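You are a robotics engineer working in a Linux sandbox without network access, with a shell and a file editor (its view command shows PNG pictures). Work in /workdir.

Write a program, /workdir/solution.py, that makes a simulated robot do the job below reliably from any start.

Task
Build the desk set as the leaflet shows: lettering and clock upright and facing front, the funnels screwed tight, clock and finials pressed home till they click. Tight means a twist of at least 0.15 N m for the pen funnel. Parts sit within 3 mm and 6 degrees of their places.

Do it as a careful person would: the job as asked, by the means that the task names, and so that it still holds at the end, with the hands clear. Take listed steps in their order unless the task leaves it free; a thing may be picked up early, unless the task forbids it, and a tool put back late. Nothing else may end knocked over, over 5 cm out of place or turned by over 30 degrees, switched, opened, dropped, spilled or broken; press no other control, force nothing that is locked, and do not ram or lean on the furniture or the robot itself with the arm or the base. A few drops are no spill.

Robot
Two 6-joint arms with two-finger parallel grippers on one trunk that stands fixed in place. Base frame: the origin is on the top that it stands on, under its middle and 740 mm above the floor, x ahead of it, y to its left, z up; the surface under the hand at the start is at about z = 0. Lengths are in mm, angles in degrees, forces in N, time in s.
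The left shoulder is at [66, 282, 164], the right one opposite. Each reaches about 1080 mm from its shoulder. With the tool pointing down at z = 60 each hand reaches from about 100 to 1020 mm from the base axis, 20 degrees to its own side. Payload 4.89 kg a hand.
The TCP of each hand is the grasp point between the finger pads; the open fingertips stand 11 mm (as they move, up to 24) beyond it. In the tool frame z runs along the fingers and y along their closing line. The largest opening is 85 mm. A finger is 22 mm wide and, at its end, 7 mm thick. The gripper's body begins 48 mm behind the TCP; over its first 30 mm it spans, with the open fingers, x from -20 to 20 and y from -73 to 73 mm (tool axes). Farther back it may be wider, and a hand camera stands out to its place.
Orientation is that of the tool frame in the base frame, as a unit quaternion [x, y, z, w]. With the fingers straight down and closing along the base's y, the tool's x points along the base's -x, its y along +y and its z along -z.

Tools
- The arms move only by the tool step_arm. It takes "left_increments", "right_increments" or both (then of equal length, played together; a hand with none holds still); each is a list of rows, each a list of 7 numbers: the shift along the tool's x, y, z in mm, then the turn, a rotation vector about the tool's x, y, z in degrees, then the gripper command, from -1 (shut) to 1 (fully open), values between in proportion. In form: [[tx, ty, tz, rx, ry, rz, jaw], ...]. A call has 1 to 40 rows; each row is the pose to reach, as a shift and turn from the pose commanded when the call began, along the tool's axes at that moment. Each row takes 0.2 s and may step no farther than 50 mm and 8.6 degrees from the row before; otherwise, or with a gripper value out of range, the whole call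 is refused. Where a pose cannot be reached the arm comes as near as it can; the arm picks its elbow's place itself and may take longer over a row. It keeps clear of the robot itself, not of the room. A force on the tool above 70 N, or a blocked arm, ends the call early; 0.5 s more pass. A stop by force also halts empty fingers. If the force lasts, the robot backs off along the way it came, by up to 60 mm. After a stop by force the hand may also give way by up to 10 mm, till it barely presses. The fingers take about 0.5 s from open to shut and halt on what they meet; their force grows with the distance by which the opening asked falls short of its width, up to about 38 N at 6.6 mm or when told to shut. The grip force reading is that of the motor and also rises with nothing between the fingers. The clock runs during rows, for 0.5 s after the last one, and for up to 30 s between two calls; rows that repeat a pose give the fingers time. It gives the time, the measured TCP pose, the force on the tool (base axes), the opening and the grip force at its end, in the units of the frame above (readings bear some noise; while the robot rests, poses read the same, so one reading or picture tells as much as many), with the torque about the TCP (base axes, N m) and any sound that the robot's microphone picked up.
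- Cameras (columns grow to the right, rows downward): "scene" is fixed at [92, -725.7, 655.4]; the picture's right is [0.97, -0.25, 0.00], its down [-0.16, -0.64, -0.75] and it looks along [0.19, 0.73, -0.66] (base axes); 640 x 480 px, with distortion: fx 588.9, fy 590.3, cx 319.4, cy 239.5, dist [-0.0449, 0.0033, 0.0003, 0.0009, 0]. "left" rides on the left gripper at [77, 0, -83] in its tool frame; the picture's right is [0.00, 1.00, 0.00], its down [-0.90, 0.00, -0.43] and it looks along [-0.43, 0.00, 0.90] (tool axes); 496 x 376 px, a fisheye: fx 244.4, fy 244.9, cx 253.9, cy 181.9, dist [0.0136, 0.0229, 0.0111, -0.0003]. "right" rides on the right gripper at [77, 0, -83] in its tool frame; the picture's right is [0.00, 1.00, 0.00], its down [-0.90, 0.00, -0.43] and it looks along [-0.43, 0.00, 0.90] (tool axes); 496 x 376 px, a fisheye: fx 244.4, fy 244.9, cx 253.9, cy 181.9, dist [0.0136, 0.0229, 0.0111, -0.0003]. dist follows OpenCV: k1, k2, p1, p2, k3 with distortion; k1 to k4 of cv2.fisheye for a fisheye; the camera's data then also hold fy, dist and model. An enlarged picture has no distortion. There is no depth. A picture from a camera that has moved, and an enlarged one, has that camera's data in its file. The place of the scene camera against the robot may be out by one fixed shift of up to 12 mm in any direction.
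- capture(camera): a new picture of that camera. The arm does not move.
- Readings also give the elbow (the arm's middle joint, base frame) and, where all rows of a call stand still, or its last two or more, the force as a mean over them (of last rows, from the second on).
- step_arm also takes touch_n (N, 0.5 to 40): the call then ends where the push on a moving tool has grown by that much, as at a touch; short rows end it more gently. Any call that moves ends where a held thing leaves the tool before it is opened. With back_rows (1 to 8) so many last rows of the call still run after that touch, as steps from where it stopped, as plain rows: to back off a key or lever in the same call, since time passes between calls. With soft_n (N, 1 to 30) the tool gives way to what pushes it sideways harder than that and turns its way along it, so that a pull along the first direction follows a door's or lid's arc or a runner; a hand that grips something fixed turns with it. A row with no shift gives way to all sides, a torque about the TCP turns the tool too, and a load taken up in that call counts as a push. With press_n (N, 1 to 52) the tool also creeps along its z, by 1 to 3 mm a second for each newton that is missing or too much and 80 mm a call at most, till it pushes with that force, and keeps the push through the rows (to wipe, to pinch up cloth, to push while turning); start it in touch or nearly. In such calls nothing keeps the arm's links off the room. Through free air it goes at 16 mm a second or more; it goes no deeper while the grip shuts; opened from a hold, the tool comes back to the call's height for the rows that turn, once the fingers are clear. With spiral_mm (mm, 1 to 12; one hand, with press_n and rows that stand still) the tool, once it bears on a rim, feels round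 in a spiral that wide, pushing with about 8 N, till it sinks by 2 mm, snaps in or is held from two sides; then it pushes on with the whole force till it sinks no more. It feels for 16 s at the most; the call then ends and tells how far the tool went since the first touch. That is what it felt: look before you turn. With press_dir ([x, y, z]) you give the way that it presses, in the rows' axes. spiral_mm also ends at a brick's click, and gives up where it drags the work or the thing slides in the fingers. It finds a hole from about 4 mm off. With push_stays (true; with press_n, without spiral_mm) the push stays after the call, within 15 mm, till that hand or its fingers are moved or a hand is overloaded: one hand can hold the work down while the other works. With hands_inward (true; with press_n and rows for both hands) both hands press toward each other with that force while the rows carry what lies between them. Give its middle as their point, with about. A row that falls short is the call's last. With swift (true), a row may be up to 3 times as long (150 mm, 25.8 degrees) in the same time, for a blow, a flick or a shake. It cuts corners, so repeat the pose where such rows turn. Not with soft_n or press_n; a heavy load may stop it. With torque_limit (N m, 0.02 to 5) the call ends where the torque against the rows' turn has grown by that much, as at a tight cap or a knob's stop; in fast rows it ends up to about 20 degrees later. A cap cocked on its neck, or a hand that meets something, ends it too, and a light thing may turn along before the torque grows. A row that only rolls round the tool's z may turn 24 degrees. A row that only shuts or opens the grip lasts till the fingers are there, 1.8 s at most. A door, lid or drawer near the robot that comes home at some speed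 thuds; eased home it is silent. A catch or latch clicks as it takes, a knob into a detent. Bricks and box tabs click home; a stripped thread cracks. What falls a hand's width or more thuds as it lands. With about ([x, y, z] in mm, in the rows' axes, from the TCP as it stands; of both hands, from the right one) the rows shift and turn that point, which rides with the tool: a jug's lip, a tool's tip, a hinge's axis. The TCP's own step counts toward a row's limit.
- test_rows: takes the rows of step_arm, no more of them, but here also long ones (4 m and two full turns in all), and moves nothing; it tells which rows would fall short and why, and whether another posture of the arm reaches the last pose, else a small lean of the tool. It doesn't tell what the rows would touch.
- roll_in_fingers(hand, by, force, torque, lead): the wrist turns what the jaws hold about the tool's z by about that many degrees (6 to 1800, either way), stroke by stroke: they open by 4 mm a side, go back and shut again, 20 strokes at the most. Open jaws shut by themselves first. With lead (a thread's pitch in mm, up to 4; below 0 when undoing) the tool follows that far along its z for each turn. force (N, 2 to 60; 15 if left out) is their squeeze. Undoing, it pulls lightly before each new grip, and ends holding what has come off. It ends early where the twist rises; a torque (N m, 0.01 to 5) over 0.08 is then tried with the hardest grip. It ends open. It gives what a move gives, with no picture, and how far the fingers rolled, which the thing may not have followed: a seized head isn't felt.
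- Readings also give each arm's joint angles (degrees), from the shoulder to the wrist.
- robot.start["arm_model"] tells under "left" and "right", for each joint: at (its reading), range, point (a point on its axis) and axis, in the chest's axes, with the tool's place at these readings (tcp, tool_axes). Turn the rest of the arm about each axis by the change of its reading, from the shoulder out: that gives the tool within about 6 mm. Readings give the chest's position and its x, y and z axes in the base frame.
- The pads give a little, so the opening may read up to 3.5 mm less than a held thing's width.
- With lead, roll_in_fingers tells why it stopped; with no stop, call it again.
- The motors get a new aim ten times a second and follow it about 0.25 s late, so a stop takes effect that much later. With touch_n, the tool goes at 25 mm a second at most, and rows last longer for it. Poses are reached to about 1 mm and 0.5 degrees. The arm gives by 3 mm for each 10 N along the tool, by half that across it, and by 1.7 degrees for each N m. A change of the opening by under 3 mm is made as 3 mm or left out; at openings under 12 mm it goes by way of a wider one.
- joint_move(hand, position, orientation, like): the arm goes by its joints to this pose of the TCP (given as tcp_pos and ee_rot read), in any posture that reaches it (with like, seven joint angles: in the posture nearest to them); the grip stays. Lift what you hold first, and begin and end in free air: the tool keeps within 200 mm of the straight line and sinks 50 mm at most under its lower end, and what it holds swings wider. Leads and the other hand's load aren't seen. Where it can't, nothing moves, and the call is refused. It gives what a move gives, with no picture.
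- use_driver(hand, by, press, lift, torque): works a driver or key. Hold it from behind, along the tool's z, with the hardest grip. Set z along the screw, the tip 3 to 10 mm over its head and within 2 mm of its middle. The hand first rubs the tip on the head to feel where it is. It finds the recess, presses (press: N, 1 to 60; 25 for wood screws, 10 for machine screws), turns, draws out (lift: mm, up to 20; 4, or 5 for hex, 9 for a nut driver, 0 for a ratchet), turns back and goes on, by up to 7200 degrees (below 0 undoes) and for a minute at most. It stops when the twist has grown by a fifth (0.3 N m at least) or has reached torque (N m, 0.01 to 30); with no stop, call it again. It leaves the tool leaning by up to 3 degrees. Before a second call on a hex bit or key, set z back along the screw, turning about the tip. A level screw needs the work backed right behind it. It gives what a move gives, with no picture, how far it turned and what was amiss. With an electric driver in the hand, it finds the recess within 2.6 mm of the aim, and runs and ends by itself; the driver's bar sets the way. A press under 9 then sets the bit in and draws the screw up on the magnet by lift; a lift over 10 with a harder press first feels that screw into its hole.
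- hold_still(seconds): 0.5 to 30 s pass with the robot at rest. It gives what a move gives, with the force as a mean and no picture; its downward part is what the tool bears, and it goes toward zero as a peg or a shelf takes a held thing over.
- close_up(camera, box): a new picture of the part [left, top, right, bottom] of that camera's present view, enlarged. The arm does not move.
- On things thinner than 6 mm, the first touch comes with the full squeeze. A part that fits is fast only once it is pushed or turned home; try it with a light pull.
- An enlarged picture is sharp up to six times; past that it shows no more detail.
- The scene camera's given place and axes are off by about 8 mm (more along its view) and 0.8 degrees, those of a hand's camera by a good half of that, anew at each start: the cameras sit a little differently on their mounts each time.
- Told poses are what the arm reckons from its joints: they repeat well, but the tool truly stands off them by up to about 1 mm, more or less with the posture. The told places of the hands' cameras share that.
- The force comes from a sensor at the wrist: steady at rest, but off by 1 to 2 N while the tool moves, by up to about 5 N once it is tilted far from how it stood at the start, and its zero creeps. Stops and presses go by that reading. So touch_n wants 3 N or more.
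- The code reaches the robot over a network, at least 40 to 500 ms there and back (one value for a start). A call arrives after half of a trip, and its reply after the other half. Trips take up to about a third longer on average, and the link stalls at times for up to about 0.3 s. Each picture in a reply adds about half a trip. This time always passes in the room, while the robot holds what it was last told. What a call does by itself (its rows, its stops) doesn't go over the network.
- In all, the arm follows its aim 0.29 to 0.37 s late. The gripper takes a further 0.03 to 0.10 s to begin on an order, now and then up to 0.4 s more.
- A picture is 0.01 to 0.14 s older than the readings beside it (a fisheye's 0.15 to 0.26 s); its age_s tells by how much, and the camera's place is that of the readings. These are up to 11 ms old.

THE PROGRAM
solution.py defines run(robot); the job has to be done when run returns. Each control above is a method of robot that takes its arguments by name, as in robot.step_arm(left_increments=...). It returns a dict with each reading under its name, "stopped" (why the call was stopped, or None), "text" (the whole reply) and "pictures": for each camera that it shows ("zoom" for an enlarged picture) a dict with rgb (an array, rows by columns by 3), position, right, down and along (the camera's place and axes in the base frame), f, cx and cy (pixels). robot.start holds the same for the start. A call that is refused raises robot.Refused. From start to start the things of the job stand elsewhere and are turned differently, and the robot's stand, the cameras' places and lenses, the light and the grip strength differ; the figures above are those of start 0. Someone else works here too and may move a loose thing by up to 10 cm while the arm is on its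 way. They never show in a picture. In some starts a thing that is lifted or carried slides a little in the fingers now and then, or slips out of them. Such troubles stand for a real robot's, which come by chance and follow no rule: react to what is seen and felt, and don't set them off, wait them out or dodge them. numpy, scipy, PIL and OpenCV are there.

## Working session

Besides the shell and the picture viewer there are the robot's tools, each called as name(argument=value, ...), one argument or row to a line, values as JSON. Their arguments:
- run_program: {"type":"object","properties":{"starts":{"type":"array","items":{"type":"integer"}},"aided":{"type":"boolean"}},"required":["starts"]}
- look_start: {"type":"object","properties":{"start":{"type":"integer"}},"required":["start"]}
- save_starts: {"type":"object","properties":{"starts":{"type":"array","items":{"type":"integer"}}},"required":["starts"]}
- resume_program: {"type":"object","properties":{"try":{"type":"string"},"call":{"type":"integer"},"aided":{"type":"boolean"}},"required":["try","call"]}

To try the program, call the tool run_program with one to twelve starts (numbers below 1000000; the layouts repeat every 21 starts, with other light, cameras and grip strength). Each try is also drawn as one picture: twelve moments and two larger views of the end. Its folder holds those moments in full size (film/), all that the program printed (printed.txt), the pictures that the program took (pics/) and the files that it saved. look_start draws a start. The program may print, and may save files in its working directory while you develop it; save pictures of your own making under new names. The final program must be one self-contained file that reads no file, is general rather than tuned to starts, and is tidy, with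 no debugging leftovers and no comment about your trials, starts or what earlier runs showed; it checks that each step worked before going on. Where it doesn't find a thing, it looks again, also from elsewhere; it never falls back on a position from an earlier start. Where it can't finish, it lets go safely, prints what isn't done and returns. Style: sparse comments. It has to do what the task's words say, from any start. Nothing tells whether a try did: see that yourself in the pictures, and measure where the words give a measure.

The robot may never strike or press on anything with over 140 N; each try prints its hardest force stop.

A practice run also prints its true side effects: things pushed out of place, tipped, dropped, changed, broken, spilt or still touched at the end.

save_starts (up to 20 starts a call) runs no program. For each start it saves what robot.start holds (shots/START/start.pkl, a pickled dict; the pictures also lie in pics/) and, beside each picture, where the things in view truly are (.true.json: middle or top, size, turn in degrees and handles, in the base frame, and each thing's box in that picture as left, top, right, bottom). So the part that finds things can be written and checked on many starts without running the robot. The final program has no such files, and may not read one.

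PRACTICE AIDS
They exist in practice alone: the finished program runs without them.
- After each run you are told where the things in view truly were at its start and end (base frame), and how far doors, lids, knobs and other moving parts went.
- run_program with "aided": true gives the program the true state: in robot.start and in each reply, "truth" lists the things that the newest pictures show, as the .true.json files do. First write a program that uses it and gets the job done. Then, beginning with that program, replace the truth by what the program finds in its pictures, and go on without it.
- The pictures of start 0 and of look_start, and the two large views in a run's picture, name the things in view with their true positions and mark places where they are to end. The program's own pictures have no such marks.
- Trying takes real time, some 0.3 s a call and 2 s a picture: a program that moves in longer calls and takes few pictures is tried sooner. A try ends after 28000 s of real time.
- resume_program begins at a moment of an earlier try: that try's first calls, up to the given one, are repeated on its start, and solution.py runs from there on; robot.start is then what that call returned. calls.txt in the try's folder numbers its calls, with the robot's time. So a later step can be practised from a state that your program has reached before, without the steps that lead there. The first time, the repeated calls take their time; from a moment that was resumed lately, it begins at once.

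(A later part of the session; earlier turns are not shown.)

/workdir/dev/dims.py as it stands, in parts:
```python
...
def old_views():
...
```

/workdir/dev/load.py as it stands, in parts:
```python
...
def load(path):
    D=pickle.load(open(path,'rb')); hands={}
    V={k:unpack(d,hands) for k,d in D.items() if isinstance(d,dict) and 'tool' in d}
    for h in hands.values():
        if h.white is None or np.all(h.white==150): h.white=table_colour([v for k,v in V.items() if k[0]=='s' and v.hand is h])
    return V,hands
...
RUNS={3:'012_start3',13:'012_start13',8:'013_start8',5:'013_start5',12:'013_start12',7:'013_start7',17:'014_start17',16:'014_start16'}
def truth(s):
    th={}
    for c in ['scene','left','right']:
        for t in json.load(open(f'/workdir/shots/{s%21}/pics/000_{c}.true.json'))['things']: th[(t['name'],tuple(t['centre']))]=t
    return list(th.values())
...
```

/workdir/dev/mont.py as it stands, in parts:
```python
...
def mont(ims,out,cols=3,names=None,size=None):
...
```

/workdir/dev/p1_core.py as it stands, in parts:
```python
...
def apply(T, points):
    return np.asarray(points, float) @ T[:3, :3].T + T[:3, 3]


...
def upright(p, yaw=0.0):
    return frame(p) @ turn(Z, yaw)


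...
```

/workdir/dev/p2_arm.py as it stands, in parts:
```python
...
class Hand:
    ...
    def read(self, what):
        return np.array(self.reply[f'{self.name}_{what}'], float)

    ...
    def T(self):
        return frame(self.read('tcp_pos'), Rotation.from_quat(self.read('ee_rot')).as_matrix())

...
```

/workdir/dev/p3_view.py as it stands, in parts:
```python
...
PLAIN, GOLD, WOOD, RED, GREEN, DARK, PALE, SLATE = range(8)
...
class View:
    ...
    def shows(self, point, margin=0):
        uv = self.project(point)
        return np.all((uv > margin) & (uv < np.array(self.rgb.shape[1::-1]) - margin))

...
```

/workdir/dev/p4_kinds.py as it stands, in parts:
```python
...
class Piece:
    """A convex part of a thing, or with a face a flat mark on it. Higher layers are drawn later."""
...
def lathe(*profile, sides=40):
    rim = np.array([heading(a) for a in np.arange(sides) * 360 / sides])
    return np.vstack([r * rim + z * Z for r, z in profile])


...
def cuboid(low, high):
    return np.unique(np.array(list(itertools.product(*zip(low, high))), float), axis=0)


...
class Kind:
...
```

View /workdir/pics/a.png

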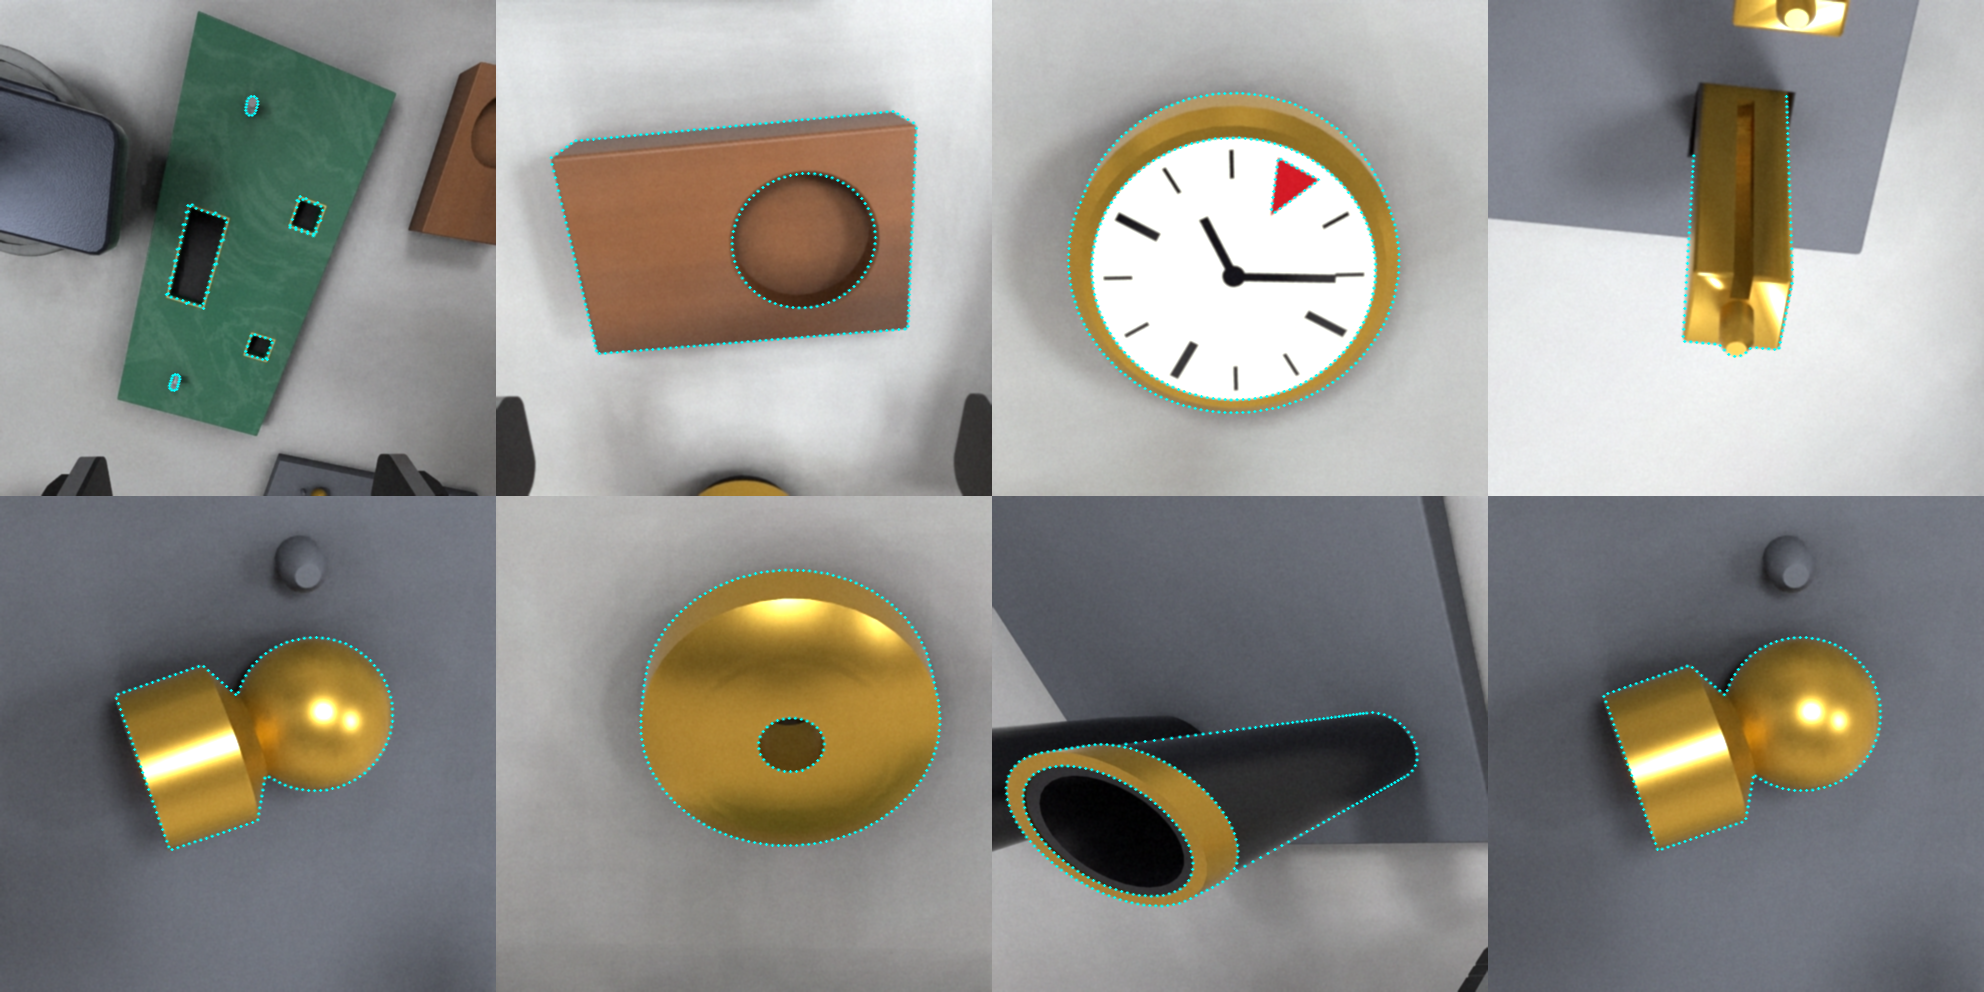

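```bash
cd /workdir && python3 - <<'E'
s=open('/tmp/t.py').read()
a=s.index("def measure"); b=s.index("FRONT=")
open('dev/dims.py','a').write("ims=[]\n"+s[a:b]+'''
def loadcal(s):
    V,H=load(f'runs/{RUNS[s]}/x.pkl')
    for k,L in pickle.load(open(f'runs/{RUNS[s]}/lens.pkl','rb')).items(): H[k].lens=L
    return V,H
''')
E
cat > /tmp/t.py <<'E'
from dims import *
O,V,H=old_views()
def face(d,u,s): return [u,-96.5+s*np.sin(np.radians(d[4])),s*np.cos(np.radians(d[4]))]
inst=[];nb=[];bd=[]
for s in (3,13,8,5,12,16):
    V,H=loadcal(s); t=[t for t in truth(s) if 'leaflet' in t['name']][0]; T=upright(t['centre'][:2]+[0],t['yaw'])
    vs=[v for k,v in V.items() if k[0]=='s' and all(v.shows(apply(T,[u,-70,50]),10) for u in (50,200))][:2]; inst.append((vs,T,-50,(.5,.5,.3,.05,.05,.4)))
    y={3:-496,13:-496,8:-546,5:-546,12:-546,16:-296}[s]; x={5:270,12:270}.get(s,319); T=upright((x,y,0),-90)
    vs=[v for k,v in V.items() if k[0]=='s' and v.shows(T[:3,3],120)][:3]; nb.append((vs,T,-50,(4,4,.3,.05,.05,.4)))
measure('leaflet',lambda d:Kind('l',(GREEN,None),[Piece(GREEN,[face(d,u,s) for u in d[:2] for s in d[2:4]])],True),[45,195,12,80,27],[20,20,20,20,2],inst,reach=(15,10,6,3,2,1))
measure('nb',lambda d:Kind('l',(SLATE,None),[Piece(SLATE,cuboid((-d[0],-d[1],0),(d[0],d[1],d[2])))],True),[50,105,35],[20,20,20],nb,reach=(10,6,3,2,1))
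O,V,H=old_views()
measure('board',lambda d:Kind('l',(SLATE,None),[Piece(SLATE,cuboid((-55,-100,0),(55,100,12)))]+[Piece(PLAIN,lathe((d[2],12),(d[2],d[3]-1.5),(d[2]-1.2,d[3]))+[x,y,0],1) for x,y in((-d[0],0),(d[0],0),(-d[0],-d[1]))],True),[28,70,2.5,20],[1,1,1,3],[([O['board']],upright((314,-235,0),-90),-50,None)],reach=(2,1))
def pil(d): return Kind('c',(GOLD,None),[Piece(GOLD,cuboid((-6.85,-6.85,0),(6.85,6.85,52))),Piece(PLAIN,cuboid((7,-d[0],d[1]),(7,d[0],52)),1,X),Piece(PLAIN,cuboid((d[2],-d[3],52),(7,d[3],52)),1,Z),Piece(GOLD,lathe((2.8,52),(2.8,56.2),(1.55,58)),2)])
measure('pillar',pil,[1.3,17,3,1.3],[1,3,1,1],[([O['pil1b'],O['pil1a'],O['pil1c']],upright((202,259,22),-98),36,None),([O['pil2b'],O['pil2a'],O['pil2c']],upright((194,204,22),172),36,None)],reach=(1.5,1,.6,.4))
def pen(d): return Kind('p',(RED,None),[Piece(RED,lathe((d[0],14),(d[0],d[1]))),Piece(GOLD,lathe((d[2],d[1]),(d[2],d[3]))),Piece(RED,lathe((d[0],d[3]),(d[4],148),(d[4]-1.5,150)))])
measure('pen',pen,[5.2,62,5.5,66,3.3],[1,4,1,4,1],[([O['pens'],V['sl01'],V['sl12']],upright((347,237,6)),36,(2,2,.3,3,3,9))])
big=[cv2.resize(O[k].rgb[y:y+165,x:x+165],None,fx=3,fy=3,interpolation=cv2.INTER_CUBIC) for k,x,y in(('pil1a',170,210),('pil2b',170,210),('pil1b',170,220))]
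mont(ims+big,'pics/a.png',cols=4)
E
./py /tmp/t.py | grep -v '^    '
```

```text
leaflet [ 58.49 196.65  15.31  81.9   30.  ]
nb [ 49.92 104.74  37.06]
board [28.53 70.1   2.49 10.86]
pillar [ 1.38 17.67  3.    1.36]
pen [ 5.22 67.84  5.78 72.52  2.7 ]
```

View /workdir/pics/a.png

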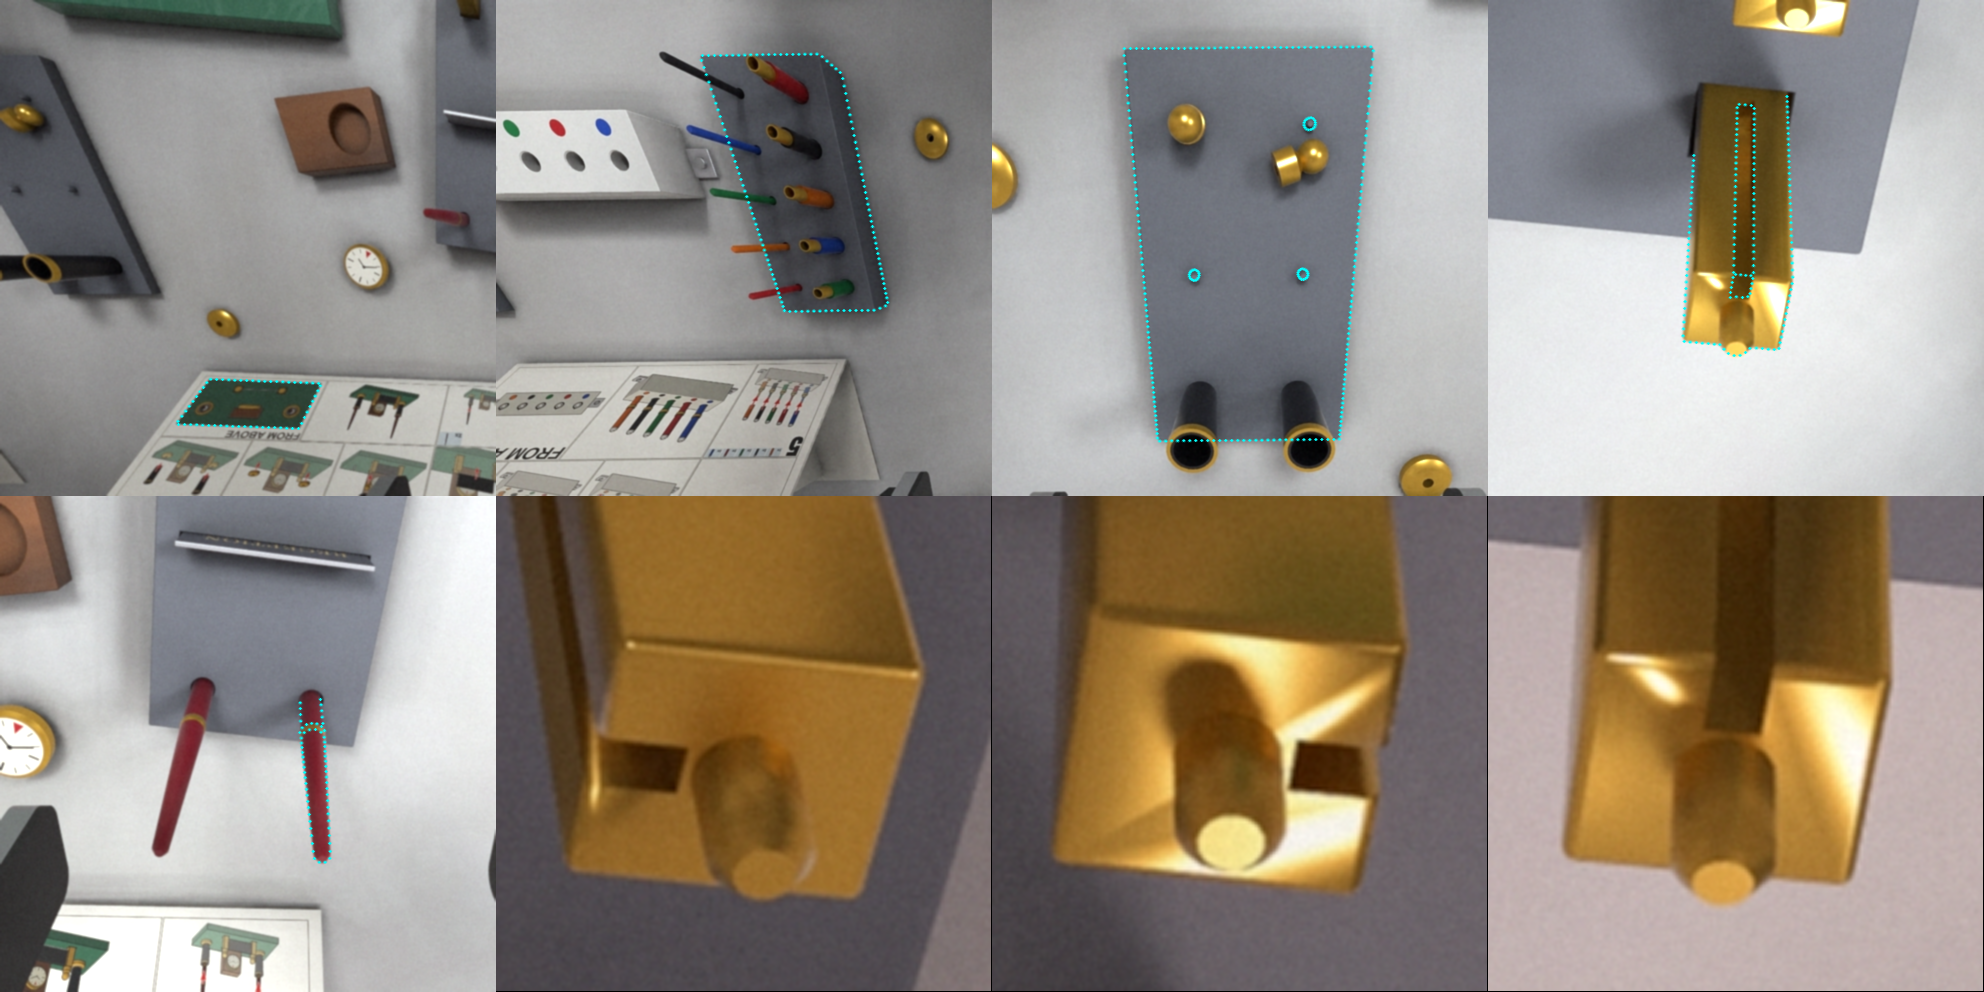

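```bash
cd /workdir && ls -la . dev && wc -l dev/*.py
```

```text
.:
total 76
drwxr-xr-x  7 agent agent  4096 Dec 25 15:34 .
drwxr-xr-x 22 root  root   4096 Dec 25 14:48 ..
drwxr-xr-x  2 agent agent  4096 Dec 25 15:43 dev
drwxr-xr-x  2 agent agent  4096 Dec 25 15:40 pics
-rwxr-xr-x  1 agent agent    79 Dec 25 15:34 py
drwxr-xr-x 23 agent agent  4096 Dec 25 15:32 runs
drwxr-xr-x 22 agent agent  4096 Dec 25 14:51 shots
-rw-r--r--  1 agent agent 36323 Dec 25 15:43 solution.py
drwxr-xr-x  3 agent agent  4096 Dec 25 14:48 start0
-rw-r--r--  1 agent agent   511 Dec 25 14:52 tab.py

dev:
total 116
drwxr-xr-x 2 agent agent  4096 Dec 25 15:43 .
drwxr-xr-x 7 agent agent  4096 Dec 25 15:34 ..
-rw-r--r-- 1 agent agent  1051 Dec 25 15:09 an4.py
-rw-r--r-- 1 agent agent   592 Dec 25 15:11 an5.py
-rwxr-xr-x 1 agent agent   139 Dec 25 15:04 build.sh
-rw-r--r-- 1 agent agent  3259 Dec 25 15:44 dims.py
-rw-r--r-- 1 agent agent  1194 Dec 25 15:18 fake.py
-rw-r--r-- 1 agent agent  1809 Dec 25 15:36 load.py
-rw-r--r-- 1 agent agent   807 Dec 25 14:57 mont.py
-rw-r--r-- 1 agent agent  1265 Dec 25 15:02 ov.py
-rw-r--r-- 1 agent agent  2065 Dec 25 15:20 p1_core.py
-rw-r--r-- 1 agent agent  9117 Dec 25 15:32 p2_arm.py
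-rw-r--r-- 1 agent agent  4722 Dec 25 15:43 p3_view.py
-rw-r--r-- 1 agent agent  2236 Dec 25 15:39 p4_kinds.py
-rw-r--r-- 1 agent agent 10278 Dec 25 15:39 p4_sight.py
-rw-r--r-- 1 agent agent  7905 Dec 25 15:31 p5_space.py
-rw-r--r-- 1 agent agent  3755 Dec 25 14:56 x1.py
-rw-r--r-- 1 agent agent  2337 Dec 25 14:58 x2.py
-rw-r--r-- 1 agent agent  2402 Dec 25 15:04 x3.py
-rw-r--r-- 1 agent agent   467 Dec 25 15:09 x4.py
-rw-r--r-- 1 agent agent  1248 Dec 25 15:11 x5.py
-rw-r--r-- 1 agent agent  1576 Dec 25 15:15 x6.py
-rw-r--r-- 1 agent agent   416 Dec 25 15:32 xlib.py
   17 dev/an4.py
   11 dev/an5.py
   51 dev/dims.py
   22 dev/fake.py
   31 dev/load.py
   14 dev/mont.py
   24 dev/ov.py
   89 dev/p1_core.py
  204 dev/p2_arm.py
  102 dev/p3_view.py
   63 dev/p4_kinds.py
  185 dev/p4_sight.py
  170 dev/p5_space.py
   54 dev/x1.py
   38 dev/x2.py
   45 dev/x3.py
   14 dev/x4.py
   23 dev/x5.py
   24 dev/x6.py
    9 dev/xlib.py
 1190 total
```

```bash
cd /workdir && cat dev/p1_core.py dev/p2_arm.py
```

```text
"""Builds the desk set in the leaflet's order with two arms, guided by the hand cameras."""
import itertools

import cv2
import numpy as np
from scipy.ndimage import gaussian_filter1d, map_coordinates
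from scipy.optimize import least_squares
from scipy.spatial.transform import Rotation

X, Y, Z = np.eye(3)


class Trouble(Exception):
    """A step did not work; the caller may try it again."""


# ---------------------------------------------------------------- frames

def frame(p=(0, 0, 0), R=np.eye(3)):
    T = np.eye(4)
    T[:3, :3], T[:3, 3] = R, p
    return T


def shift(x=0.0, y=0.0, z=0.0):
    return frame((x, y, z))


def turn(axis, degrees):
    return frame(R=cv2.Rodrigues(np.asarray(axis, float) * np.radians(degrees))[0])


def inv(T):
    return frame(-T[:3, :3].T @ T[:3, 3], T[:3, :3].T)


def apply(T, points):
    return np.asarray(points, float) @ T[:3, :3].T + T[:3, 3]


def unit(v):
    return v / (np.linalg.norm(v, axis=-1, keepdims=True) + 1e-12)


def rotvec(R):
    return np.degrees(Rotation.from_matrix(R[:3, :3]).as_rotvec())


def twist(v):
    """The frame with shift v[:3] and rotation vector v[3:] (degrees)."""
    return frame(v[:3], turn(v[3:], 1)[:3, :3])


def untwist(T):
    return np.r_[T[:3, 3], rotvec(T)]


def moved(T, v):
    return frame(T[:3, 3] + v, T[:3, :3])


def yaw_of(T):
    return np.degrees(np.arctan2(T[1, 0], T[0, 0]))


def angle_between(a, b):
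    return np.degrees(np.arccos(np.clip(unit(a) @ unit(b), -1, 1)))


def wrap(degrees, period=360):
    return (degrees + period / 2) % period - period / 2


def heading(degrees):
    return np.array([np.cos(np.radians(degrees)), np.sin(np.radians(degrees)), 0])


def upright(p, yaw=0.0):
    return frame(p) @ turn(Z, yaw)


DOWN = turn(Y, 180)


def line(A, B, step=45.0, degrees=7.5):
    """Poses from A (left out) to B, no farther apart than the given steps."""
    v = untwist(inv(A) @ B)
    n = int(np.ceil(max(np.linalg.norm(v[:3]) / step, np.linalg.norm(v[3:]) / degrees, 1)))
    return [A @ twist(v * k / n) for k in range(1, n + 1)]


# ---------------------------------------------------------------- arm model

OPEN = 85.0
JOINT_RANGE = np.array([[-165, 165], [-90, 107], [12, 161], [-61, 268], [12, 165], [-172, 172]], float)
LENS = frame((76.7, 0, -82.9), np.c_[[0, 1, 0], [-0.9027, 0, -0.4302], [-0.4302, 0, 0.9027]])
LENS[:3, :3] = Rotation.from_matrix(LENS[:3, :3]).as_matrix()


def tip(width):
    """How far the fingertips stand beyond the TCP at this opening."""
    return np.sqrt(57.15 ** 2 - (width / 2 - 5.7) ** 2) - 32.7


def beads(a, b, radius, n):
    return np.c_[np.linspace(a, b, n), np.full(n, radius)]


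def finger_beads(width):
    """Spheres that fill both fingers and their links, in the tool frame."""
    y, t = width / 2, tip(width)
    knuckle = np.array([0, y + 22.5 + 31 * (1 - width / OPEN) * (1 - 0.1 * width / OPEN) - 4, t - 95 + 6 * (1 - width / OPEN)])
    side = [beads((x, y + 3.6, t - 3.6), (x, y + 3.6, t - 35), 3.6, 8) for x in (-7.4, 0, 7.4)]
    side += [beads((x, y + 1.5, t - 1), (x, y + 5.5, t - 1), 1.0, 2) for x in (-9.6, 9.6)]
    side += [beads((0, y + 5.5, t - 12), (0, y + 6, t - 36), 5.5, 5)]
    for x in (-7, 7):
        side += [beads((x, y + 8, t - 45), (x, y + 25, t - 50), 7.5, 3),
                 beads((x, y + 25, t - 50), knuckle + (x, 0, 0), 7.5, 6),
                 beads((x * 1.8, y + 6, t - 47), (x * 1.8, 13, -77), 7, 6)]
    side = np.vstack(side)
    return np.vstack([side, side * [1, -1, 1, 1]])


PALM = np.vstack([beads((0, 0, -66), (0, 0, -66), 20, 1), beads((0, -26, -84), (0, 26, -84), 22, 4),
                  beads((0, 0, -118), (0, 0, -150), 43, 3), beads((-41, 0, -90), (-41, 0, -108), 20, 2),
                  beads((82, -3, -96), (82, 3, -96), 22, 2), beads((45, 0, -118), (66, 0, -108), 13, 3)])


def link_beads():
    """Spheres round the arm as weights on its foot, elbow, wrist and four axes, with their radii."""
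    foot, elbow, wrist, up, n, a, z = np.eye(7)
    w = wrist + 134 * n
    upper = [beads(foot - 160 * up, foot - 160 * up, 77, 1), beads(foot - 110 * up, foot + 10 * up, 62, 4),
             beads(foot + 50 * n, foot + 155 * n, 63, 4), beads(foot + 138 * n, elbow + 138 * n, 53, 12)]
    fore = [beads(elbow + 150 * n, elbow + 10 * n, 62, 4), beads(elbow + 7 * n, wrist + 7 * n, 44, 12)]
    hand = [beads(wrist - 10 * n, w, 45, 5), beads(w - 25 * a, w + 100 * a, 45, 5),
            beads(w + 100 * a - 25 * z, w + 100 * a + 90 * z, 44, 5)]
    return np.vstack(upper + fore + hand)


LINKS = link_beads()
UPPER, FORE, WRIST = slice(0, 21), slice(21, 37), slice(37, 52)


def dot(a, b):
    return np.sum(a * b, axis=-1, keepdims=True)


def level_axes(q1):
    return (np.concatenate(v, -1) for v in ([np.cos(q1), np.sin(q1), 0 * q1], [-np.sin(q1), np.cos(q1), 0 * q1]))


class Arm:
    """Kinematics of one arm, for single poses or stacks; the left arm is the right one's mirror image."""

    def __init__(self, foot):
        self.foot = np.array([foot[0], -abs(foot[1]), 164.0])
        self.mirror = np.array([1, -np.sign(foot[1]), 1.0])

    def chain(self, q):
        q1, q2, q3, q4, q5, q6 = np.split(np.radians(q), 6, axis=-1)
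        u, n = level_axes(q1)
        elbow = self.foot + 425 * (np.sin(q2) * u + np.cos(q2) * Z)
        wrist = elbow + 392 * (np.sin(q2 + q3) * u + np.cos(q2 + q3) * Z)
        pitch = q2 + q3 - q4
        a = np.cos(pitch) * u - np.sin(pitch) * Z
        z = -np.sin(q5) * (np.cos(pitch) * Z + np.sin(pitch) * u) + np.cos(q5) * n
        x = -a * np.cos(q6) - np.cross(z, a) * np.sin(q6)
        return np.stack([self.foot + 0 * n, elbow, wrist, Z + 0 * n, n, a, z, x], -2) * self.mirror

    def pose(self, q):
        _, _, wrist, _, n, a, z, x = np.moveaxis(self.chain(q), -2, 0)
        T = np.zeros(x.shape[:-1] + (4, 4))
        T[..., :3, :], T[..., 3, 3] = np.stack([x, np.cross(z, x), z, wrist + 134 * n + 100 * a + 242 * z], -1), 1
        return T

    def joints(self, T):
        """The elbow-up joint angles for tool poses; NaN where they are out of range."""
        x, z = T[..., :3, 0] * self.mirror, T[..., :3, 2] * self.mirror
        w = T[..., :3, 3] * self.mirror - 242 * z - self.foot
        reach = np.maximum(np.hypot(w[..., :1], w[..., 1:2]), 135)
        q1 = np.arctan2(w[..., 1:2], w[..., :1]) - np.arcsin(134 / reach)
        u, n = level_axes(q1)
        a = unit(np.cross(z, n))
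        r, h = dot(w - 100 * a, u), dot(w - 100 * a, Z)
        bend = np.clip((r * r + h * h - 425 ** 2 - 392 ** 2) / (2 * 425 * 392), -1, 1)
        q3 = np.arccos(bend)
        q2 = np.arctan2(r, h) - np.arctan2(392 * np.sin(q3), 425 + 392 * bend)
        q = np.degrees(np.concatenate([q1, q2, q3, q2 + q3 - np.arctan2(-dot(a, Z), dot(a, u)),
                                       np.arccos(np.clip(dot(z, n), -1, 1)),
                                       np.arctan2(-dot(x, np.cross(z, a)), -dot(x, a))], -1))
        q[..., 0], q[..., 3] = wrap(q[..., 0]), wrap(q[..., 3] - 103) + 103
        fine = np.all((q >= JOINT_RANGE[:, 0]) & (q <= JOINT_RANGE[:, 1]), axis=-1, keepdims=True) & (reach > 150)
        return np.where(fine, q, np.nan)

    def links(self, q):
        return with_radii(LINKS[:, :7] @ self.chain(q)[..., :7, :], LINKS[:, 7])


def with_radii(centres, radii):
    return np.concatenate([centres, np.broadcast_to(radii[:, None], centres.shape[:-1] + (1,))], -1)


def carried(T, spheres):
    return with_radii(spheres[:, :3] @ np.swapaxes(T[..., :3, :3], -1, -2) + T[..., None, :3, 3], spheres[:, 3])


def gap_between(a, b):
    """The least distance between two sets of spheres, or between each pair of two stacks of sets."""
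    p, q = a[..., :3], np.swapaxes(b[..., :3], -1, -2)
    d = np.sqrt(np.abs(dot(p, p) + np.sum(q * q, axis=-2, keepdims=True) - 2 * p @ q))
    return (d - a[..., 3:] - b[..., None, :, 3]).min((-1, -2))


def block(T, low, high):
    low, high = np.array(low, float), np.array(high, float)
    return T @ frame((low + high) / 2), (high - low) / 2


def block_gap(blocks, spheres, far=60.0):
    """The least distance, up to far, from the boxes to a set of spheres or to each set of a stack."""
    flat = spheres.reshape(-1, 4)
    centres, least = np.ascontiguousarray(flat[:, :3].T), np.full(len(flat), far)
    low, high = (flat[:, :3] - flat[:, 3:]).min(0) - far, (flat[:, :3] + flat[:, 3:]).max(0) + far
    for T, half in blocks:
        extent = np.abs(T[:3, :3]) @ half
        if np.all((T[:3, 3] + extent > low) & (T[:3, 3] - extent < high)):
            d = np.abs(T[:3, :3].T @ (centres - T[:3, 3:])) - half[:, None]
            distance = np.sqrt((np.maximum(d, 0) ** 2).sum(0)) + np.minimum(d.max(0), 0)
            least = np.minimum(least, distance - flat[:, 3])
    return least.reshape(spheres.shape[:-1]).min(-1)


TRUNK = [block(np.eye(4), (-50, -50, 0), (50, 50, 92)), block(np.eye(4), (-130, -28, 85), (68, 28, 114)),
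         block(shift(z=100) @ turn(Y, -15), (-26, -26, 0), (26, 26, 1100))]
TABLE = block(np.eye(4), (-2000, -2000, -500), (2000, 2000, 0))


class Hand:
    """One arm's controls and readings."""

    def __init__(self, robot, name):
        self.robot, self.name = robot, name
        self.arm = Arm(robot.start['arm_model'][name]['point'][0])
        self.optics = robot.start['pictures'][name]
        self.reply, self.sounds = robot.start, ''
        self.lens, self.mounts, self.white = LENS.copy(), [], np.full(3, 150.0)
        self.asked, self.held = OPEN, None

    def read(self, what):
        return np.array(self.reply[f'{self.name}_{what}'], float)

    @property
    def T(self):
        return frame(self.read('tcp_pos'), Rotation.from_quat(self.read('ee_rot')).as_matrix())

    @property
    def width(self):
        return float(self.read('gripper_width'))

    @property
    def q(self):
        return np.delete(self.read('joint angles'), 2)

    def rows(self, poses, width):
        jaw, here = float(np.clip(width / 42.5 - 1, -1, 1)), inv(self.T)
        return {f'{self.name}_increments': [[*map(float, untwist(here @ P)), jaw] for P in poses]}

    def note(self, reply):
        self.reply = reply
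        self.sounds += ' '.join(str(v) for k, v in reply.items() if 'sound' in k or 'hear' in k)
        return reply['stopped'] or next((k for k in reply if 'out of reach' in k), None)

    def play(self, poses, width=None, **options):
        """Runs through the poses; returns why it stopped early, or None."""
        self.asked = self.asked if width is None else width
        while poses:
            poses = [P for A, B in zip([self.T, *poses], poses) for P in line(A, B, 48.0, 7.6)]
            n, here = 1, inv(self.T)
            while n < min(40, len(poses)) and np.linalg.norm(rotvec(here @ poses[n])) < 95:
                n += 1
            why = self.note(self.robot.step_arm(**self.rows(poses[:n], self.asked), **options))
            if why:
                return why
            poses = poses[n:]
        return None

    def move(self, goal, width=None, step=44.0, **options):
        return self.play(line(self.T, goal, step), width, **options)

    def jaws(self, width):
        self.play([self.T] * 3, width)
        return self.width
```

```bash
cd /workdir && cat dev/p3_view.py dev/p4_kinds.py
```

```text
# ---------------------------------------------------------------- pictures

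PLAIN, GOLD, WOOD, RED, GREEN, DARK, PALE, SLATE = range(8)


def ramp(value, low, high):
    return np.clip((value - low) / (high - low), 0, 1)


def table_colour(views):
    """The colour of the bare table, which fills most of these views."""
    pixels = np.vstack([v.rgb[::6, ::6].reshape(-1, 3) for v in views]).astype(float) + 1
    light = pixels.sum(1)
    pixels = pixels[light > np.percentile(light, 45)]
    return np.median(pixels / pixels[:, 1:2], axis=0) * np.median(pixels[:, 1])


class View:
    """An enlarged, undistorted picture with the pose of the tool that took it."""

    def __init__(self, picture, hand):
        self.rgb, self.f = picture['rgb'], picture['f']
        self.centre = np.array([picture['cx'], picture['cy']])
        axes = Rotation.from_matrix(np.c_[picture['right'], picture['down'], picture['along']]).as_matrix()
        told = frame(picture['position'], axes)
        hand.mounts.append(untwist(inv(hand.T @ LENS) @ told))
        self.tool = told @ inv(LENS @ twist(np.mean(hand.mounts[:18], axis=0)))
        self.hand, self.width = hand, hand.width
        self.masks = {}

    @property
    def camera(self):
        return self.tool @ self.hand.lens

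    def project(self, points, camera=None):
        c = apply(inv(self.camera if camera is None else camera), points)
        return self.centre + self.f * c[..., :2] / np.maximum(c[..., 2:], 1.0)

    def rays(self, uv):
        d = (np.asarray(uv, float) - self.centre) / self.f
        return unit(np.concatenate([d, np.ones(d.shape[:-1] + (1,))], -1) @ self.camera[:3, :3].T)

    def on_level(self, uv, z):
        d, o = self.rays(uv), self.camera[:3, 3]
        return o + d * (z - o[2]) / np.minimum(d[..., 2:], -1e-3)

    def scale(self, point):
        """Pixels to the millimetre at this point."""
        return self.f / max(apply(inv(self.camera), point)[2], 20)

    def shows(self, point, margin=0):
        uv = self.project(point)
        return np.all((uv > margin) & (uv < np.array(self.rgb.shape[1::-1]) - margin))

    @property
    def balanced(self):
        if 'rgb' not in self.masks:
            self.masks['rgb'] = cv2.GaussianBlur(self.rgb / self.hand.white, (0, 0), 0.8).astype(np.float32)
        return self.masks['rgb']

    def mask(self, colour):
        """How much each pixel looks like this colour, from 0 to 255."""
        if colour not in self.masks:
            r, g, b = np.moveaxis(self.balanced + 0.05, 2, 0)
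            warm, yellow, light = np.log(r / g), np.log(g / b), np.maximum(r, g) - 0.05
            gold = ramp(yellow - 1.3 * np.maximum(np.abs(warm - 0.07) - 0.07, 0), 0.07, 0.22)
            soft = {GOLD: gold,
                    WOOD: ramp(warm, 0.06, 0.17) * ramp(yellow, 0.01, 0.08) * (1 - gold),
                    RED: ramp(warm - yellow, 0.3, 0.65),
                    GREEN: ramp(-warm, 0.08, 0.24) * ramp(yellow, -0.02, 0.06),
                    DARK: ramp(-np.log(light + 0.02), 0.95, 1.35) * ramp(np.abs(warm), 0.3, 0.15),
                    PALE: ramp(np.minimum(g, b), 0.55, 0.95) * ramp(yellow, 0.3, 0.15),
                    SLATE: ramp(-yellow, 0.025, 0.065) * ramp(light, 0.95, 0.75) * ramp(np.abs(warm), 0.2, 0.12)}
            self.masks.update({k: np.uint8(255 * m) for k, m in soft.items()})
        return self.masks[colour]

    @property
    def fingers(self):
        if 'fingers' not in self.masks:
            self.masks['fingers'] = cover = np.zeros(self.rgb.shape[:2], np.uint8)
            spheres = carried(self.tool, finger_beads(self.width))
            for uv, bead in zip(self.project(spheres[:, :3]), spheres):
                cv2.circle(cover, np.int32(uv).tolist(), int((bead[3] + 1.2) * self.scale(bead[:3])), 1, -1)
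        return self.masks['fingers']


def snap(hand, points=None, box=None):
    """Takes a close-up that holds all the points, or the given box of the hand camera's picture."""
    optics = hand.optics
    rows, columns = optics['rgb'].shape[:2]
    if box is None:
        c = apply(inv(hand.T @ hand.lens), points)
        angle = np.arctan2(np.hypot(c[:, 0], c[:, 1]), c[:, 2])
        angle = angle * (1 + sum(k * angle ** (2 * i + 2) for i, k in enumerate(optics['dist'])))
        uv = [optics['cx'], optics['cy']] + optics['f'] * angle[:, None] * unit(c[:, :2])
        half = min(max(np.ptp(uv, axis=0).max() / 2, 36), rows / 2 - 1)
        middle = np.clip((uv.min(0) + uv.max(0)) / 2, half, [columns - 1 - half, rows - 1 - half])
        box = np.r_[middle - half, middle + half]
    picture = hand.robot.close_up(camera=hand.name, box=[int(v) for v in box])['pictures']['zoom']
    return View(picture, hand)


# ---------------------------------------------------------------- the things

class Piece:
    """A convex part of a thing, or with a face a flat mark on it. Higher layers are drawn later."""

    def __init__(self, colour, points, layer=0, face=None, trust=1.0, against=None):
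        self.colour, self.points, self.layer, self.face = colour, np.array(points, float), layer, face
        self.middle, self.trust, self.traced, self.against = self.points.mean(0), trust, trust > 0, against


def lathe(*profile, sides=40):
    rim = np.array([heading(a) for a in np.arange(sides) * 360 / sides])
    return np.vstack([r * rim + z * Z for r, z in profile])


def ball(radius, z):
    return lathe(*[(radius * np.cos(a), z + radius * np.sin(a)) for a in np.linspace(-1.5, 1.5, 17)], sides=28)


def cuboid(low, high):
    return np.unique(np.array(list(itertools.product(*zip(low, high))), float), axis=0)


def plate(x, y, z, half_x, half_y):
    return cuboid((x - half_x, y - half_y, z), (x + half_x, y + half_y, z))


class Kind:
    def __init__(self, name, colours, pieces, fixture=False):
        self.name, self.colours, self.pieces, self.fixture = name, colours, pieces, fixture
        self.points = np.vstack([p.points for p in pieces])
        self.low, self.high = self.points.min(0), self.points.max(0)
        self.middle = (self.low + self.high) / 2


class Thing:
    def __init__(self, kind, T, sunk=-50.0):
        self.kind, self.T, self.sunk, self.holder = kind, T, sunk, None

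    @property
    def middle(self):
        return apply(self.T, self.kind.middle)

    def pose_in(self, view):
        return view.tool @ self.holder.held.pose if self.holder is view.hand else self.T

    def middle_in(self, view):
        return apply(self.pose_in(view), self.kind.middle)


TOP = 22.0
CASE_AT, PILLAR_AT, STUD_AT = (0, 26), (46, -34), (97, 18)


def socket(x, y, half_x, half_y):
    return [Piece(GOLD, plate(x, y, TOP, half_x + 1.15, half_y + 1.15), 1, Z),
            Piece(PLAIN, plate(x, y, TOP, half_x, half_y), 2, Z, against=GOLD)]


FRAMES = socket(*CASE_AT, 29.4, 12.4) + socket(*PILLAR_AT, 8.17, 8.17) + socket(-PILLAR_AT[0], PILLAR_AT[1], 8.17, 8.17)
SOCKETS = Kind('sockets', (GOLD, None), FRAMES, True)
```

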